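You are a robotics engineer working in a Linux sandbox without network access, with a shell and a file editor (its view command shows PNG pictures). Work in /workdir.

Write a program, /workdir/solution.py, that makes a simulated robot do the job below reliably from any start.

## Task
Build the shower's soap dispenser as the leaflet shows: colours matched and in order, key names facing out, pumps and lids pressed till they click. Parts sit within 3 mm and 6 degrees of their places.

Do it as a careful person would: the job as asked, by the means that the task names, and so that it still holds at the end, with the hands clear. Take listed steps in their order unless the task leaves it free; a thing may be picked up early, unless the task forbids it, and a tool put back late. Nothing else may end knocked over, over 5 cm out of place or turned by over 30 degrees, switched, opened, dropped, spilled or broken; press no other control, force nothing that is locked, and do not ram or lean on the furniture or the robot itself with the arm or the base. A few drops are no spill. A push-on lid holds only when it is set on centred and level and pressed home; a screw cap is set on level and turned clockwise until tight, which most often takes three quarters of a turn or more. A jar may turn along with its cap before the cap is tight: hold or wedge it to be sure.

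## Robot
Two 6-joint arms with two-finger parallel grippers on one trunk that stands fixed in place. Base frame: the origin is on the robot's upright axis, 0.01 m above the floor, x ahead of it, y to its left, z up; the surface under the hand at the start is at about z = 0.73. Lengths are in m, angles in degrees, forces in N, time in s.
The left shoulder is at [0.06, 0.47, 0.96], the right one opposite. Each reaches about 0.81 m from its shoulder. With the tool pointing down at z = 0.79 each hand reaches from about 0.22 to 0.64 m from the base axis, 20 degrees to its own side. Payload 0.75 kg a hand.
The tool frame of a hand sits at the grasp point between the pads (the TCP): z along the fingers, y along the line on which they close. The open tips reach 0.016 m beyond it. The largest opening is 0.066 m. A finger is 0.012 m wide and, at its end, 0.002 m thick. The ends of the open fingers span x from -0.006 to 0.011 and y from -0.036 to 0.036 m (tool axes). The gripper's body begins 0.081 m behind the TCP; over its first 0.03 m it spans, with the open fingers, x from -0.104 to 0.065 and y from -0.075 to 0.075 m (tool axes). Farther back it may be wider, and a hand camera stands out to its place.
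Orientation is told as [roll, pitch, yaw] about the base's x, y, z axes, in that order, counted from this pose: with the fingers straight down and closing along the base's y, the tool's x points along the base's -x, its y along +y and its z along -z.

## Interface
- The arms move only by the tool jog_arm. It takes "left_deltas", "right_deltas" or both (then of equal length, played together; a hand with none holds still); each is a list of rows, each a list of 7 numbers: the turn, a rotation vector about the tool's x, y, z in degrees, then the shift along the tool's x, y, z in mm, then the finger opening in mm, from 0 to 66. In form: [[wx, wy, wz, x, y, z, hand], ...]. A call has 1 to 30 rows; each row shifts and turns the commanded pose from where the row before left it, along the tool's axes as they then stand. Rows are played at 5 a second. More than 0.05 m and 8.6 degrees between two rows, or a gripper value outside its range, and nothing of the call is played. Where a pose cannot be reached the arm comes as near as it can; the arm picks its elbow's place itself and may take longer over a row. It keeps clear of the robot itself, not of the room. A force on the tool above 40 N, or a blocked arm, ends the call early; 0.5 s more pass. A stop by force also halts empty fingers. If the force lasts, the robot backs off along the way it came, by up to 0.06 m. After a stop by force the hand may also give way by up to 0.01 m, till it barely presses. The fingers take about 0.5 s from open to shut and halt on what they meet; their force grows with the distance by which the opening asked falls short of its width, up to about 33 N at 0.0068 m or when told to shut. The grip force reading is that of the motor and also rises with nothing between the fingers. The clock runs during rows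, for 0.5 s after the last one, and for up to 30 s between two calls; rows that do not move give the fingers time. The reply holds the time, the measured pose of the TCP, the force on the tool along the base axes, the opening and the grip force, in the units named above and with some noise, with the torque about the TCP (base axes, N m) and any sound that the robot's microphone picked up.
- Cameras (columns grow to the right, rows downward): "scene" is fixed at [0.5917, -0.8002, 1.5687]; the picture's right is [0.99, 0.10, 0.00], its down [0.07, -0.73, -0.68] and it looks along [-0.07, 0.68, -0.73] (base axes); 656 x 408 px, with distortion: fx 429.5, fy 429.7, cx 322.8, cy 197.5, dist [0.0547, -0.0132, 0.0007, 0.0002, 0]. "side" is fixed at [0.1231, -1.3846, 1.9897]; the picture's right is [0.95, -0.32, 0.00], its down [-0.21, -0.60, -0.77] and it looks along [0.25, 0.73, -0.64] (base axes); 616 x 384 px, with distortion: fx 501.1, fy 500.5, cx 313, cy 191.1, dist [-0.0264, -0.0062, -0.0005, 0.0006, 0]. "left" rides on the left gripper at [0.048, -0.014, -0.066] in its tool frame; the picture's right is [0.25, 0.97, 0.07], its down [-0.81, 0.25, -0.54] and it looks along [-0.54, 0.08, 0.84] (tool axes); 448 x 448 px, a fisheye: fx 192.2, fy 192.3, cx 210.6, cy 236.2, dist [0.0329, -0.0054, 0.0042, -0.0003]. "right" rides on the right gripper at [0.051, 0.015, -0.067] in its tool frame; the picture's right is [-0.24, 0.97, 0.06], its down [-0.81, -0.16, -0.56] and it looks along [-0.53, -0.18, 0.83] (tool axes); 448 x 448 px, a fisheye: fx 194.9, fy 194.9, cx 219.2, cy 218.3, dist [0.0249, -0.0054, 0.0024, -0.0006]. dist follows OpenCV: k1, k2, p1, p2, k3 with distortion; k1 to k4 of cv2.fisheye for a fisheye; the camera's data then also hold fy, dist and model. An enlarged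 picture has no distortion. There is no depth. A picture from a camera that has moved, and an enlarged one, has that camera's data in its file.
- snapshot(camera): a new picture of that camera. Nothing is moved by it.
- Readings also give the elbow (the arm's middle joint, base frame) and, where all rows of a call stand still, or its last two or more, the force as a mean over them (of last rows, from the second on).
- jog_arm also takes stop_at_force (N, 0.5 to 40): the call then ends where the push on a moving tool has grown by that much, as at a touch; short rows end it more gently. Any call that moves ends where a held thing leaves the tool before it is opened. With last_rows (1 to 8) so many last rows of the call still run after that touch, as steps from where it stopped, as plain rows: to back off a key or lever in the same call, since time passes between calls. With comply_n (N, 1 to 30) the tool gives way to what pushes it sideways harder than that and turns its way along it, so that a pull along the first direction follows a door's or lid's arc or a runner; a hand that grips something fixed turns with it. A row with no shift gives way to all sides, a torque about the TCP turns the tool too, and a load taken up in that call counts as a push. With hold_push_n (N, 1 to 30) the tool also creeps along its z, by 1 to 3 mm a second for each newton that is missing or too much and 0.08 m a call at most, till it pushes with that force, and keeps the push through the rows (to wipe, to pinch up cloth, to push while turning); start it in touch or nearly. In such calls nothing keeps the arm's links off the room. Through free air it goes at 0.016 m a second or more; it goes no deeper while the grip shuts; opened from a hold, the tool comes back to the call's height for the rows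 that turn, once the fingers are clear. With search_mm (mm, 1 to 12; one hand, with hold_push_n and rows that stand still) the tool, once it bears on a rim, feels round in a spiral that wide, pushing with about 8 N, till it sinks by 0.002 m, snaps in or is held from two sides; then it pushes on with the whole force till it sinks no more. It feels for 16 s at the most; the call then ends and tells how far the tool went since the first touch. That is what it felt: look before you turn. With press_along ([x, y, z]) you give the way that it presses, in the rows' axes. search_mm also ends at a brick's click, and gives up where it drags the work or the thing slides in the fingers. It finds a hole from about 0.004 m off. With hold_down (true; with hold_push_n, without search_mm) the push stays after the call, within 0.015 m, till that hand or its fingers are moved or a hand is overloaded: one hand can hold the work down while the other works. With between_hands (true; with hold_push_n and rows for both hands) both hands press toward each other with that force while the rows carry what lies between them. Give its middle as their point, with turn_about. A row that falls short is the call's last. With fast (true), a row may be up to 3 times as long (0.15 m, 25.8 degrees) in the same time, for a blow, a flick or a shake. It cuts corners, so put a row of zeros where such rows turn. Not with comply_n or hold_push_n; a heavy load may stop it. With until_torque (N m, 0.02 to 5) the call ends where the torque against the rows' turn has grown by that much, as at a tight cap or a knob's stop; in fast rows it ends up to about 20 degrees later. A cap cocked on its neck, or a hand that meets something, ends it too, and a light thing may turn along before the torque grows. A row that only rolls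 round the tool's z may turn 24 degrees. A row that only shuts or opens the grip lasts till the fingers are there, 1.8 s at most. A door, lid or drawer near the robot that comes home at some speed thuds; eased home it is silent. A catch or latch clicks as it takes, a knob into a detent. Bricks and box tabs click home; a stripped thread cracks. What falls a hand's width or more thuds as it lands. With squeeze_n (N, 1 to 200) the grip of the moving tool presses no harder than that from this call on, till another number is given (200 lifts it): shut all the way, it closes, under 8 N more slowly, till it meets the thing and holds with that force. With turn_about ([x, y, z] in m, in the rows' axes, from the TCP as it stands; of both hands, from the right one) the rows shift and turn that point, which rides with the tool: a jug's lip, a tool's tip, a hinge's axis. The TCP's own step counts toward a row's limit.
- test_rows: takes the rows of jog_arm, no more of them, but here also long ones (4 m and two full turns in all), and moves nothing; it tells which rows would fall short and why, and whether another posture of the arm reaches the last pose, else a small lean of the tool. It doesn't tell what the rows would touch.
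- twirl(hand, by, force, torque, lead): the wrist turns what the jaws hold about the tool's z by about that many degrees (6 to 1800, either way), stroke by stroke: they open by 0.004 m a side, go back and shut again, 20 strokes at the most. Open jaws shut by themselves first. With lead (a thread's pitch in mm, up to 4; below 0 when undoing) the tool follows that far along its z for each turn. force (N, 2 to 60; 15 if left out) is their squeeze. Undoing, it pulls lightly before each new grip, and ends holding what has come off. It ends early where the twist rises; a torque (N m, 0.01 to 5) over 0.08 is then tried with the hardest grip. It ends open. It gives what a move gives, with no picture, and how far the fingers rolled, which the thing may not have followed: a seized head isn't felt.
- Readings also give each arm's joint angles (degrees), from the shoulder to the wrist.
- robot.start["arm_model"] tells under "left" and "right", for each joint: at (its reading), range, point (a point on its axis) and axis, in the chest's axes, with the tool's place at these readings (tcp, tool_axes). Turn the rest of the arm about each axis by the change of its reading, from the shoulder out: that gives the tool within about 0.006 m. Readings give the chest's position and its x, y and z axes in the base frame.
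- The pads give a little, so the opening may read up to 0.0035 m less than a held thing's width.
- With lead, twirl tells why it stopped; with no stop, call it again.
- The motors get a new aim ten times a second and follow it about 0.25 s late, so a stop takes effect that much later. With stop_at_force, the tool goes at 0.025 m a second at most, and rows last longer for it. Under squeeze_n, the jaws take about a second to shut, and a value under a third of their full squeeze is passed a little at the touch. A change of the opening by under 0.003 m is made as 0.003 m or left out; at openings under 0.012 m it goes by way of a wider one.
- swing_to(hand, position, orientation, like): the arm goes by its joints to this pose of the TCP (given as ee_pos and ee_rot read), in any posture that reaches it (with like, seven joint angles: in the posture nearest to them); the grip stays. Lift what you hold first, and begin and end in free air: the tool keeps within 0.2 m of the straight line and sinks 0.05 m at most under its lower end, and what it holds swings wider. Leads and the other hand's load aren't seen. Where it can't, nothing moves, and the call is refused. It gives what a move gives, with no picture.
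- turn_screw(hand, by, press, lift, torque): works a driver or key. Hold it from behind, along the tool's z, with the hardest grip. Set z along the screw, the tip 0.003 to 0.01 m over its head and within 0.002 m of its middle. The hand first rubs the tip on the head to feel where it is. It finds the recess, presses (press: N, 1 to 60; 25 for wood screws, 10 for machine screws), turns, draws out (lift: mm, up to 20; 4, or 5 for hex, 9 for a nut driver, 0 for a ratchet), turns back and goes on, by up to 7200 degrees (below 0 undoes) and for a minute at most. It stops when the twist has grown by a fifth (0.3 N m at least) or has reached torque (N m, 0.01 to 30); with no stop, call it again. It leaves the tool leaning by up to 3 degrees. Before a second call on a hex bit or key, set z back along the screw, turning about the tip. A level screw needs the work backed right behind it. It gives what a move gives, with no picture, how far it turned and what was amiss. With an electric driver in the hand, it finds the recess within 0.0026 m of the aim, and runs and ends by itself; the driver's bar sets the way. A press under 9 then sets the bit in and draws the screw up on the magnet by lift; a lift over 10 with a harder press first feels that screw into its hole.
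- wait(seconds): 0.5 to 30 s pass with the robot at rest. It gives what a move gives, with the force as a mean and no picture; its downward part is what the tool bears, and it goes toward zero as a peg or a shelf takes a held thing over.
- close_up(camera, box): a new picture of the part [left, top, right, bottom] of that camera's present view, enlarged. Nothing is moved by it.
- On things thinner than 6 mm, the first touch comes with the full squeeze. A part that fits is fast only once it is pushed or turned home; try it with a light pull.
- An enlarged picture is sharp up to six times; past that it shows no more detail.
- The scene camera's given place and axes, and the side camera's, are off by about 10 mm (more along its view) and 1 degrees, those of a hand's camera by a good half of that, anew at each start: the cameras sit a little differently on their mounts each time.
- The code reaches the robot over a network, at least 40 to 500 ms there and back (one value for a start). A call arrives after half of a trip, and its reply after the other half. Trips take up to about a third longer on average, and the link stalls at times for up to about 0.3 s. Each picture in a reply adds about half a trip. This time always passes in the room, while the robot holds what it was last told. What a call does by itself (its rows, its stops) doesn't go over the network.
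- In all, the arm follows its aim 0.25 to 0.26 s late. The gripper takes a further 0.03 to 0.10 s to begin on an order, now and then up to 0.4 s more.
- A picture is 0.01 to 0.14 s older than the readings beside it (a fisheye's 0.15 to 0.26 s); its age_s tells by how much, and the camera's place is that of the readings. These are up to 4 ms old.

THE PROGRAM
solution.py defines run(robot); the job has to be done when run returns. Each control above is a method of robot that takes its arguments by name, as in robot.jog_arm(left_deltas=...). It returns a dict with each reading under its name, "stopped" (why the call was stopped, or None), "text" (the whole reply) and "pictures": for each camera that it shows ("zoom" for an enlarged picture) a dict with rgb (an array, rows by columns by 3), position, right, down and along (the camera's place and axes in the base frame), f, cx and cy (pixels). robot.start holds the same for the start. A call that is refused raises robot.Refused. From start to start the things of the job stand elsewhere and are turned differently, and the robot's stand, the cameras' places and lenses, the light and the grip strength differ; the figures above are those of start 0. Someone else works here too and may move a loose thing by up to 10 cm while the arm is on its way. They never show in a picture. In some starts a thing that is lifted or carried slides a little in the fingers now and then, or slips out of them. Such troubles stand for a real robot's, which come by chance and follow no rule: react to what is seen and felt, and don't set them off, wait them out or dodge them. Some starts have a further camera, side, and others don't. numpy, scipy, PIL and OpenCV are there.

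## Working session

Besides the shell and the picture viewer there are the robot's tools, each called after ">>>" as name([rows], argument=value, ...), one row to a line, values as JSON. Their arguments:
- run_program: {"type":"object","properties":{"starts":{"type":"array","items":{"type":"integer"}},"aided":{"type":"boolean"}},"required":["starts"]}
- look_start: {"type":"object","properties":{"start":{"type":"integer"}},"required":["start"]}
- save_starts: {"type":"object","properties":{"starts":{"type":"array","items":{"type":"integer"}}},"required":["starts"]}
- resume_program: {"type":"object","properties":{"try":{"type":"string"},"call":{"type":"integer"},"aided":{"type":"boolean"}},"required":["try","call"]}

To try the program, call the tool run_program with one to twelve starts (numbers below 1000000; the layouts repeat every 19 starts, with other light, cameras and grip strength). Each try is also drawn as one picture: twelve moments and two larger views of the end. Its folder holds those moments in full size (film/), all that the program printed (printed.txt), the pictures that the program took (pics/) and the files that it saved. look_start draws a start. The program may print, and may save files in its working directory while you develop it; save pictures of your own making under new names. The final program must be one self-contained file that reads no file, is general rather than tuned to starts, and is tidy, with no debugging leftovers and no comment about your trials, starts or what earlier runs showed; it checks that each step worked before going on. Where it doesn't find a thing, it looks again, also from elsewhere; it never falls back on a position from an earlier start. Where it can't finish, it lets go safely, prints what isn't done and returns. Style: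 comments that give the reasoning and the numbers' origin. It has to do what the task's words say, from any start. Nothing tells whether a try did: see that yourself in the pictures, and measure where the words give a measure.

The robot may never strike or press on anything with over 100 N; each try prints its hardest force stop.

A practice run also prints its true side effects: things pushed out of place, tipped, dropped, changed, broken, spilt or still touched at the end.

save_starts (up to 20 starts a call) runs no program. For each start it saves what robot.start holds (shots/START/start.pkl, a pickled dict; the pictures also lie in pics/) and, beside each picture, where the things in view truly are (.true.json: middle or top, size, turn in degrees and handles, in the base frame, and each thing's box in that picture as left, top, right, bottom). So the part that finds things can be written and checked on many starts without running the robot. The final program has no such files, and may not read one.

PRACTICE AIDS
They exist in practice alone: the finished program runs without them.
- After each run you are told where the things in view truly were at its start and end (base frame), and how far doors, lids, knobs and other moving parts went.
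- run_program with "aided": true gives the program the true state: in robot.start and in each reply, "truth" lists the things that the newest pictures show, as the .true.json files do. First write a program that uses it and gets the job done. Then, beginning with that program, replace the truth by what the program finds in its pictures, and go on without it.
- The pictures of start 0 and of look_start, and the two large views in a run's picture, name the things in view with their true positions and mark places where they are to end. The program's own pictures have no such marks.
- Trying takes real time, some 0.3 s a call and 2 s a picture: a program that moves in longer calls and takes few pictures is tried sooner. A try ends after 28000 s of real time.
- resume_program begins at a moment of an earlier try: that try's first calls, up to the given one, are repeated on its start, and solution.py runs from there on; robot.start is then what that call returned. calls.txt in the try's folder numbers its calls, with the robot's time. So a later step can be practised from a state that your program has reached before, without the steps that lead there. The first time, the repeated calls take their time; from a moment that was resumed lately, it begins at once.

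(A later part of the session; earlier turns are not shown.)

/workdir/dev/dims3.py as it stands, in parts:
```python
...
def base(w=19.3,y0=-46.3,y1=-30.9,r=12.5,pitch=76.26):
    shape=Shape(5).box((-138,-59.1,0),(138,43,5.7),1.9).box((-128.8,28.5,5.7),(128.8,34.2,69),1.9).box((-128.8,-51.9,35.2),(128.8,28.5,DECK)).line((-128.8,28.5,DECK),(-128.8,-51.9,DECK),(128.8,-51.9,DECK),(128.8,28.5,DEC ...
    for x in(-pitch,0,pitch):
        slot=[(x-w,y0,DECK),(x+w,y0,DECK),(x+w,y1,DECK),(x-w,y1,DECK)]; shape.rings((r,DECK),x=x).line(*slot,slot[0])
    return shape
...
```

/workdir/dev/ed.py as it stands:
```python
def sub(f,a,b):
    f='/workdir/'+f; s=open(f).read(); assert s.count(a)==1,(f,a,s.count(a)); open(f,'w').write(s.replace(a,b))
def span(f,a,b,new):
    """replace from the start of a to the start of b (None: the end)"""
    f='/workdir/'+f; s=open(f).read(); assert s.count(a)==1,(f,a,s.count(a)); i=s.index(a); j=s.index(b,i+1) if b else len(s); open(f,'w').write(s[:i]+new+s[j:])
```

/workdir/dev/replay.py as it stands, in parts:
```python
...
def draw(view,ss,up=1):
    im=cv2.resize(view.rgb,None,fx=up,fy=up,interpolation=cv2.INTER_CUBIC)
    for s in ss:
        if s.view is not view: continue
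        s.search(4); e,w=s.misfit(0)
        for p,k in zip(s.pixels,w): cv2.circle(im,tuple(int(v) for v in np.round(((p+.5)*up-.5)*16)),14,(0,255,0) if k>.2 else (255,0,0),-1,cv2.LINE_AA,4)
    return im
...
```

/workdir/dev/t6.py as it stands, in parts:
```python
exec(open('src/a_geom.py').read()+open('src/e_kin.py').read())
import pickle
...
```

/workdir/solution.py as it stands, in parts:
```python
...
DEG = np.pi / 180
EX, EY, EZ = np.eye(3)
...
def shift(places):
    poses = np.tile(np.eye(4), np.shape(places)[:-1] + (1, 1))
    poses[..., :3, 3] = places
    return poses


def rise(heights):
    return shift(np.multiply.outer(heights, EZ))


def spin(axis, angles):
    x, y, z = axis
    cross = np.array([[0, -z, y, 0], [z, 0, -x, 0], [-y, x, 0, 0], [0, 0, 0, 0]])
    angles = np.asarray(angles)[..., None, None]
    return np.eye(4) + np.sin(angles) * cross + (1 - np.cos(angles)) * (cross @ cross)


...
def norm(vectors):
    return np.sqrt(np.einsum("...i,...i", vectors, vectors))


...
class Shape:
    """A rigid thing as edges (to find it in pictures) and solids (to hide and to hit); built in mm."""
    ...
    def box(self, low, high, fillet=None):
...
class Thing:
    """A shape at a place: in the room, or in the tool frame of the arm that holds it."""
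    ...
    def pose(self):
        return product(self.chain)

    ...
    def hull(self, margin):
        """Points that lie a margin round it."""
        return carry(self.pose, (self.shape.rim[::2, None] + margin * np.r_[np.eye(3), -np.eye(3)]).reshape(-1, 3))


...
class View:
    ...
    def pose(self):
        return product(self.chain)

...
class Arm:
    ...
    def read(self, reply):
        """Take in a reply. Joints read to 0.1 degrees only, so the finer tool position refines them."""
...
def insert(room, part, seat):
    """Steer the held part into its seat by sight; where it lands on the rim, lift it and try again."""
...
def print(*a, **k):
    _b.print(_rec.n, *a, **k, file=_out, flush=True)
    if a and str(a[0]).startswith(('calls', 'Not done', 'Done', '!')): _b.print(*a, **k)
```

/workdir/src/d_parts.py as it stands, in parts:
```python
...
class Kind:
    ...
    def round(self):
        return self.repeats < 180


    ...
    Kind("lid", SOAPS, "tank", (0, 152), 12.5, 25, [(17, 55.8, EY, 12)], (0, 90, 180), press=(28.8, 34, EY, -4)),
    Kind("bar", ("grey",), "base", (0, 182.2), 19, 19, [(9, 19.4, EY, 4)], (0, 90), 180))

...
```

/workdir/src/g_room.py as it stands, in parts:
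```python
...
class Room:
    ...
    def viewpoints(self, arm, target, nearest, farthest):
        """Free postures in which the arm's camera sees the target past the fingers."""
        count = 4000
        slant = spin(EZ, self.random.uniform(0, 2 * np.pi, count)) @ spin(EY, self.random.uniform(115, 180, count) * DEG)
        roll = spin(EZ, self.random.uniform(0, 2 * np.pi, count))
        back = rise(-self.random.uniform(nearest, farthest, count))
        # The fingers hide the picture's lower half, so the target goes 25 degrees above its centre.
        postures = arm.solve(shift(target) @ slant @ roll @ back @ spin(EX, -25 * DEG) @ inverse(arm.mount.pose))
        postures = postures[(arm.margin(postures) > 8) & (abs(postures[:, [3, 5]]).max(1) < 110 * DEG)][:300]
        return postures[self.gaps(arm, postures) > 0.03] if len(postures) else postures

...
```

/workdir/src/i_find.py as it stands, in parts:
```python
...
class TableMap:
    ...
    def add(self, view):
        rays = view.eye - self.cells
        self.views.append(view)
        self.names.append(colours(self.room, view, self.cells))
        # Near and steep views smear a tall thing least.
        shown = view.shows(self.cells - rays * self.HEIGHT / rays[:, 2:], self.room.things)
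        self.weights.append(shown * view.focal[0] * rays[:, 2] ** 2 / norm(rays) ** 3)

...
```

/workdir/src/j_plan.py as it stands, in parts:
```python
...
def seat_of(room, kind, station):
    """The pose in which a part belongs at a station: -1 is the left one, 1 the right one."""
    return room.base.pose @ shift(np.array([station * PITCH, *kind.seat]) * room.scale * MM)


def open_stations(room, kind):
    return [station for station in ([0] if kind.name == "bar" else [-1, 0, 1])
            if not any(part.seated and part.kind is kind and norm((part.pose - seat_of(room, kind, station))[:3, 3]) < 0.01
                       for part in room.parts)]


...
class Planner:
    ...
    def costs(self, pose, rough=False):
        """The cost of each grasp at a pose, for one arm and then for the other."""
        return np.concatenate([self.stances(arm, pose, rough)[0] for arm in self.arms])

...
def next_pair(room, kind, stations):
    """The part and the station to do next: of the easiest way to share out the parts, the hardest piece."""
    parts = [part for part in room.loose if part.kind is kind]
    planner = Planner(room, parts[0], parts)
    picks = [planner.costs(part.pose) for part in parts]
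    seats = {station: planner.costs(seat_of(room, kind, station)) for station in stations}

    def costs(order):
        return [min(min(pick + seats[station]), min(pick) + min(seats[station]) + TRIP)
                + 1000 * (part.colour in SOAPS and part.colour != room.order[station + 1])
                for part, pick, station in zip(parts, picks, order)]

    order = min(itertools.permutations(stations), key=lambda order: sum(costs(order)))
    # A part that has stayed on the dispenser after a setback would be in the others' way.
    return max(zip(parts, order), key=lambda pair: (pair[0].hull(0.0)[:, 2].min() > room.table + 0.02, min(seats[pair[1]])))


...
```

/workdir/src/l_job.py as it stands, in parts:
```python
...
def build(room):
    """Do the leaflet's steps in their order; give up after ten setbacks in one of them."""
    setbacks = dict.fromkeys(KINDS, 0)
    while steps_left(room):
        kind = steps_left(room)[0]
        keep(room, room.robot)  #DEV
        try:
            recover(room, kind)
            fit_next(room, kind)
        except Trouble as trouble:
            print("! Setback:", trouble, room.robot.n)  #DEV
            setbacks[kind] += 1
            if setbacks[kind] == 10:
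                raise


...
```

```bash
cd /workdir && diff -r src dev/src_bak6; ls runs | tail -3; for f in dev/x1.py dev/x2.py dev/x3.py dev/x4.py; do echo "== $f"; head -c 900 $f; done; df -h /workdir | tail -1
```

```text
diff -r src/g_room.py dev/src_bak6/g_room.py
44,48d43
<     def forget(self, part):
<         """Give up the belief about a part, so that it is searched for."""
<         self.parts.remove(part)
<         self.lost.append(part)
< 
diff -r src/i_find.py dev/src_bak6/i_find.py
103,107d102
< def contradict(room, views, part, points, least):
<     """Whether the views should show so many of a part's edge points, and yet agree with less than that share."""
<     return sum(s.detail.sum() for s in room.sightings(views, [part])) > points and agreement(room, part, views) < least
< 
< 
203,207d197
<         # What has rolled or been moved here may have pushed a neighbour away.
<         for other in room.loose if thorough else ():
<             if norm(other.middle - spot.middle) < other.radius + 0.03: print("neighbour", other, round(agreement(room, other, close), 2))  #DEV
<             if norm(other.middle - spot.middle) < other.radius + 0.03 and contradict(room, close, other, 40, 0.45):
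<                 room.forget(other)
diff -r src/k_hand.py dev/src_bak6/k_hand.py
18c18
<     """Break off a step because a part is not where it should be."""
---
>     """Give up the belief about a part, so that it is searched for."""
21c21,22
<     room.forget(part)
---
>     room.parts.remove(part)
>     room.lost.append(part)
22a24,28
> 
> 
> def contradict(room, views, part, points, least):
>     """Whether the views should show so many of a part's edge points, and yet agree with less than that share."""
>     return sum(s.detail.sum() for s in room.sightings(views, [part])) > points and agreement(room, part, views) < least
047_start178
047_start180
048_start180
== dev/x1.py
import pickle
DOWN=np.diag([-1.,1,-1])
class A:
    def __init__(s,robot,h):
        s.r=robot;s.h=h;s.sh=shift(np.array(robot.start['arm_model'][h]['point'][1])+[0,0,.96]); s.sg=np.array([-1,1,1,-1,1,-1]) if h=='left' else np.ones(6); s.log=[]; s.op=66
    def read(s,r,tag):
        h=s.h; q=np.delete(r[h+'_joint angles'],2)*s.sg*DEG+CRANK
        T=inverse(s.sh)@frame(Rotation.from_euler('xyz',r[h+'_ee_rot'],degrees=True).as_matrix()@DOWN,r[h+'_ee_pos']); P=link_poses(q)[-1]
        e=np.r_[turn_vector(T@inverse(P)),(T-P)[:3,3]]; w=1/np.r_[[.04*DEG]*3,[.1*MM]*3]
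        s.q=q+np.linalg.lstsq(np.vstack([jacobian(q)*w[:,None],np.eye(6)/(.04*DEG)]),np.r_[e*w,np.zeros(6)],rcond=None)[0]
        s.log.append(dict(tag=tag,q=s.q,raw=q,aim=s.aim,r={k:v for k,v in r.items() if k!='pictures'}))
    def swing(s,q):
        T=s.sh@link_poses(q)[-1]; s.aim=q
        s.read(s.r.swing_to(hand=s.h,pos== dev/x2.py
def survey(room):
    room.park_both()
    room.base=find_base(room)
    sightings,views=calibrate(room); views+=tour(room)+room.take_all()
    learn_casts(room,views)
    read_leaflet(room,views)
    TableMap(room,views).find_parts(False)
    print('! first pass',len(room.parts))
    search(room,views)
    adjust(room,sightings)
    room.fence=Thing(Shape().box((-800,-900,0),(-680,600,900)).box((-900,480,0),(900,600,900)),room.base.pose)
    for p in room.parts: p.views=[]
def run(robot):
    room=Room(robot); survey(room); keep(room,robot); E=[]; bad=[]
    for t in robot.start['truth']:
        p=min(room.parts,key=lambda p:norm(p.middle-t['centre'])); E.append((p.middle-t['centre'])/MM)
        y=(np.arctan2(p.pose[1,0],p.pose[0,0])/DEG-t['yaw']+90*(p.kind.name=='pump')+180)%360-180
        if p.kind.name not in t['name'] or norm(E[-1])>12 or p.kind.name in('key','pump') and abs(y)>4== dev/x3.py
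def show(name,views,ss):
    ims=[]
    for v in views:
        im=v.rgb.copy()
        for s in ss:
            if s.view is v:
                s.search(4); e,w=s.misfit(0)
                for p,k in zip(s.pixels,w): cv2.circle(im,tuple(int(x) for x in np.round(p*16)),16,(0,255,0) if k>.2 else (255,0,0),-1,cv2.LINE_AA,4)
        ims.append(cv2.resize(im,(int(im.shape[1]*448/im.shape[0]),448)))
    cv2.imwrite('d%03d_%s.png'%(_rec.n,name),np.hstack(ims)[...,::-1])
def fmt(d): return (d[:6]/np.repeat([DEG,MM],3)).round(1)
def pick(room,part,move):
    arm=move.arm; room.park(room.other(arm))
    arm.opening=min(move.width+SPARE,WIDEST)
    tool=stances(room,arm,part,part.pose,move.grasp[None],np.array([move.width]))[1][0]; rel=inverse(part.pose)@tool
    room.travel(arm,arm.solve(rise(HOVER)@tool))
    views=[room.take(arm.side,part.hull(.012))]
    old=part.pose
    part.believe(sweep(vi== dev/x4.py
def show(name,views,ss):
    ims=[]
    for v in views:
        im=v.rgb.copy()
        for s in ss:
            if s.view is v:
                s.search(4); e,w=s.misfit(0)
                for p,k in zip(s.pixels,w): cv2.circle(im,tuple(int(x) for x in np.round(p*16)),16,(0,255,0) if k>.2 else (255,0,0),-1,cv2.LINE_AA,4)
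        ims.append(cv2.resize(im,(int(im.shape[1]*448/im.shape[0]),448)))
    cv2.imwrite('d%03d_%s.png'%(_rec.n,name),np.hstack(ims)[...,::-1])
def fmt(d): return (d[:6]/np.repeat([DEG,MM],3)).round(1)
def pick(room,part,move):
    arm=move.arm; room.park(room.other(arm))
    arm.opening=min(move.width+SPARE,WIDEST)
    tool=stances(room,arm,part,part.pose,move.grasp[None],np.array([move.width]))[1][0]; rel=inverse(part.pose)@tool
    room.travel(arm,arm.solve(rise(HOVER)@tool))
    views=[room.take(arm.side,part.hull(.012))]
    old=part.pose
    part.believe(sweep(vi/dev/vda        252G   25G   57G  30% /
```

```bash
cd /workdir && python - <<'EOF'
import sys; sys.path.insert(0,'dev')
from ed import *
s=open('src/a_geom.py').read()
if not s.startswith('"""'):
    open('src/a_geom.py','w').write('''"""Builds the soap dispenser: pumps, valves, keys, tanks, strainers, lids and lock bar, in the leaflet's order.

Things are found by fitting edge models to the pictures. The readings of the arms are some degrees off, so
arms and cameras are first calibrated on the dispenser's base. Each part is then gripped, regripped by way of
the table if need be, steered into its seat under both hands' cameras, pressed till it clicks if it has to,
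and checked. A part that has been moved or has slipped out is searched for anew.
"""
'''+s)
    sub('src/l_job.py','''        except Trouble as trouble:
            print("! Setback:", trouble, room.robot.n)  #DEV
''','''        except Trouble:
            print("! Setback:", __import__("sys").exc_info()[1], room.robot.n)  #DEV
''')
EOF
cat > dev/fin.sh <<'EOF'
#!/bin/bash
cd /workdir; cat src/*.py | grep -v '#DEV$' > solution.py; python3 dev/lint.py
EOF
chmod +x dev/fin.sh
cat > dev/lint.py <<'EOF'
import ast,builtins,re,collections
s=open('/workdir/solution.py').read(); t=ast.parse(s)
print(len(s.splitlines()),'lines',len(s),'bytes; long:',[(i+1,len(l)) for i,l in enumerate(s.splitlines()) if len(l)>120])
loads=collections.Counter(n.id for n in ast.walk(t) if isinstance(n,ast.Name) and isinstance(n.ctx,ast.Load))
attrs=collections.Counter(n.attr for n in ast.walk(t) if isinstance(n,ast.Attribute) and isinstance(n.ctx,ast.Load))
stores={n.id for n in ast.walk(t) if isinstance(n,ast.Name) and not isinstance(n.ctx,ast.Load)}
defs={n.name for n in ast.walk(t) if isinstance(n,(ast.FunctionDef,ast.ClassDef))}
args={n.arg for n in ast.walk(t) if isinstance(n,ast.arg)}|{n.name for n in ast.walk(t) if isinstance(n,ast.ExceptHandler)}
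imps={(a.asname or a.name) for n in ast.walk(t) if isinstance(n,(ast.Import,ast.ImportFrom)) for a in n.names}
print('undefined',set(loads)-stores-defs-args-imps-set(dir(builtins)))
print('unused',[d for d in defs|imps|stores if d not in loads and d not in attrs and d not in('run','_') and not d.startswith('__')])
print('attrs never read',{n.attr for n in ast.walk(t) if isinstance(n,ast.Attribute) and isinstance(n.ctx,ast.Store)}-set(attrs))
top={n.id for x in t.body if isinstance(x,ast.Assign) for n in ast.walk(x) if isinstance(n,ast.Name)}|defs|imps|set(dir(builtins))
for f in [x for b in [t.body]+[c.body for c in t.body if isinstance(c,ast.ClassDef)] for x in b if isinstance(x,ast.FunctionDef)]:
    L={n.id for n in ast.walk(f) if isinstance(n,ast.Name) and isinstance(n.ctx,ast.Load)}
    S={n.id for n in ast.walk(f) if isinstance(n,ast.Name) and not isinstance(n.ctx,ast.Load)}|{n.arg for n in ast.walk(f) if isinstance(n,ast.arg)}|{n.name for n in ast.walk(f) if isinstance(n,ast.ExceptHandler) and n.name}
    if S-L-{'_','self'}: print(f.name,'unused',S-L-{'_','self'})
    if L-S-top: print(f.name,'UNDEFINED',L-S-top)
print('prints',len(re.findall(r'\bprint\(',s)))
EOF
dev/fin.sh; awk 'length>120 {print FILENAME": "$0}' src/*.py | grep -v '#DEV$'
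```

```text
2196 lines 112085 bytes; long: [(602, 121), (743, 121), (1107, 121), (1120, 122), (1148, 122), (1352, 121), (1471, 122), (1492, 123), (1680, 124), (1895, 121), (2063, 123)]
undefined set()
unused []
attrs never read set()
prints 2
src/d_parts.py:     Kind("key", SOAPS, "base", (-38.55, 40), 9.6, 9.6, [(26, 18.9, EY, 11), (26, 47.6, EX, 11)], (0, 90, 180, 270), 360),
src/f_arm.py:         self.shoulder = shift(np.add(robot.start["arm_model"][side]["point"][1], robot.start["chest position"]).round(3))
src/g_room.py:         slant = spin(EZ, self.random.uniform(0, 2 * np.pi, count)) @ spin(EY, self.random.uniform(115, 180, count) * DEG)
src/g_room.py:             things, picture = [thing for thing in self.things if not thing.holder], self.robot.start["pictures"][arm.side]
src/h_calib.py:     """Look for the base with each camera in turn, then from other places. It faces the robot, give or take 40 degrees."""
src/i_find.py:     """A picture of a spot of the table by the nearer hand; from steeply above, unless other directions are asked for."""
src/j_plan.py: # Costs: of one more pick and place, of a grasp that is worth avoiding, of one that may graze, and of what cannot be done.
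src/j_plan.py:             if not any(part.seated and part.kind is kind and norm((part.pose - seat_of(room, kind, station))[:3, 3]) < 0.01
src/j_plan.py:     return max(zip(parts, order), key=lambda pair: (pair[0].hull(0.0)[:, 2].min() > room.table + 0.02, min(seats[pair[1]])))
src/k_hand.py:         return norm(np.cross(rays, own)) * (norm(rays[:, :2]) if part.kind.round else 0.3 - rays @ room.base.pose[:3, 1])
src/l_job.py:     room.fence = Thing(Shape().box((-800, -900, 0), (-680, 600, 900)).box((-900, 480, 0), (900, 600, 900)), room.base.pose)
```

```bash
cd /workdir && python - <<'EOF'
import sys; sys.path.insert(0,'dev')
from ed import *
sub('src/d_parts.py','''[(26, 18.9, EY, 11), (26, 47.6, EX, 11)], (0, 90, 180, 270), 360),''','''[(26, 18.9, EY, 11), (26, 47.6, EX, 11)], (0, 90, 180, 270),
         repeats=360),''')
sub('src/d_parts.py','''[(9, 19.4, EY, 4)], (0, 90), 180))''','''[(9, 19.4, EY, 4)], (0, 90), repeats=180))''')
sub('src/f_arm.py','''        self.shoulder = shift(np.add(robot.start["arm_model"][side]["point"][1], robot.start["chest position"]).round(3))
''','''        pivot = robot.start["arm_model"][side]["point"][1]
        self.shoulder = shift(np.add(pivot, robot.start["chest position"]).round(3))
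''')
sub('src/g_room.py','''        count = 4000
        slant = spin(EZ, self.random.uniform(0, 2 * np.pi, count)) @ spin(EY, self.random.uniform(115, 180, count) * DEG)
        roll = spin(EZ, self.random.uniform(0, 2 * np.pi, count))
        back = rise(-self.random.uniform(nearest, farthest, count))
''','''        draw = functools.partial(self.random.uniform, size=4000)
        slant = spin(EZ, draw(0, 2 * np.pi)) @ spin(EY, draw(115, 180) * DEG)
        roll, back = spin(EZ, draw(0, 2 * np.pi)), rise(-draw(nearest, farthest))
''')
sub('src/g_room.py','''            things, picture = [thing for thing in self.things if not thing.holder], self.robot.start["pictures"][arm.side]
''','''            things = [thing for thing in self.things if not thing.holder]
            picture = self.robot.start["pictures"][arm.side]
''')
sub('src/h_calib.py','''"""Look for the base with each camera in turn, then from other places. It faces the robot, give or take 40 degrees."""''','''"""Look for the base with each camera, then from other places. It faces the robot, give or take 40 degrees."""''')
sub('src/i_find.py','''from steeply above, unless other directions are asked for."""''','''from steeply above, unless merit says otherwise."""''')
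sub('src/j_plan.py','''# Costs: of one more pick and place, of a grasp that is worth avoiding, of one that may graze, and of what cannot be done.''','''# Costs: of one more pick and place, of a grasp worth avoiding, of one that may graze, and of what cannot be done.''')
sub('src/j_plan.py','''    return [station for station in ([0] if kind.name == "bar" else [-1, 0, 1])
            if not any(part.seated and part.kind is kind and norm((part.pose - seat_of(room, kind, station))[:3, 3]) < 0.01
                       for part in room.parts)]
''','''    seated = [part.pose for part in room.parts if part.seated and part.kind is kind]
    return [station for station in ([0] if kind.name == "bar" else [-1, 0, 1])
            if all(norm((pose - seat_of(room, kind, station))[:3, 3]) > 0.01 for pose in seated)]
''')
sub('src/j_plan.py','''    order = min(itertools.permutations(stations), key=lambda order: sum(costs(order)))
    # A part that has stayed on the dispenser after a setback would be in the others' way.
    return max(zip(parts, order), key=lambda pair: (pair[0].hull(0.0)[:, 2].min() > room.table + 0.02, min(seats[pair[1]])))
''','''    def urgency(pair):
        """A part that has stayed on the dispenser after a setback would be in the others' way."""
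        part, station = pair
        return part.hull(0.0)[:, 2].min() > room.table + 0.02, min(seats[station])

    order = min(itertools.permutations(stations), key=lambda order: sum(costs(order)))
    return max(zip(parts, order), key=urgency)
''')
sub('src/k_hand.py','''        return norm(np.cross(rays, own)) * (norm(rays[:, :2]) if part.kind.round else 0.3 - rays @ room.base.pose[:3, 1])
''','''        low, in_front = norm(rays[:, :2]), 0.3 - rays @ room.base.pose[:3, 1]
        return norm(np.cross(rays, own)) * (low if part.kind.round else in_front)
''')
sub('src/l_job.py','''    room.fence = Thing(Shape().box((-800, -900, 0), (-680, 600, 900)).box((-900, 480, 0), (900, 600, 900)), room.base.pose)
''','''    walls = Shape().box((-800, -900, 0), (-680, 600, 900)).box((-900, 480, 0), (900, 600, 900))
    room.fence = Thing(walls, room.base.pose)
''')
EOF
dev/fin.sh; cp solution.py dev/final_1.py; head -24 solution.py; tail -32 solution.py
```

```text
2204 lines 112199 bytes; long: []
undefined set()
unused []
attrs never read set()
prints 2
"""Builds the soap dispenser: pumps, valves, keys, tanks, strainers, lids and lock bar, in the leaflet's order.

Things are found by fitting edge models to the pictures. The readings of the arms are some degrees off, so
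arms and cameras are first calibrated on the dispenser's base. Each part is then gripped, regripped by way of
the table if need be, steered into its seat under both hands' cameras, pressed till it clicks if it has to,
and checked. A part that has been moved or has slipped out is searched for anew.
"""
import contextlib
import dataclasses
import functools
import itertools

import cv2
import numpy as np
from scipy.sparse.csgraph import dijkstra
from scipy.spatial import KDTree
from scipy.spatial.distance import cdist
from scipy.spatial.transform import Rotation

MM = 0.001
DEG = np.pi / 180
EX, EY, EZ = np.eye(3)


        raise Trouble(f"no way was found to bring the {part} to its seat")


def steps_left(room):
    return [kind for kind in KINDS if not room.order or open_stations(room, kind)]


def build(room):
    """Do the leaflet's steps in their order; give up after ten setbacks in one of them."""
    setbacks = dict.fromkeys(KINDS, 0)
    while steps_left(room):
        kind = steps_left(room)[0]
        try:
            recover(room, kind)
            fit_next(room, kind)
        except Trouble:
            setbacks[kind] += 1
            if setbacks[kind] == 10:
                raise


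def run(robot):
    room = Room(robot)
    try:
        survey(room)
        build(room)
        print("Done: the dispenser is built.")
    except (Trouble, robot.Refused) as trouble:
        print(f"Not done, since {trouble}. Steps left: {', '.join(kind.name for kind in steps_left(room))}.")
    for step in (free_hands, free_hands, Room.park_both):
        with contextlib.suppress(Trouble, robot.Refused):
            step(room)
```

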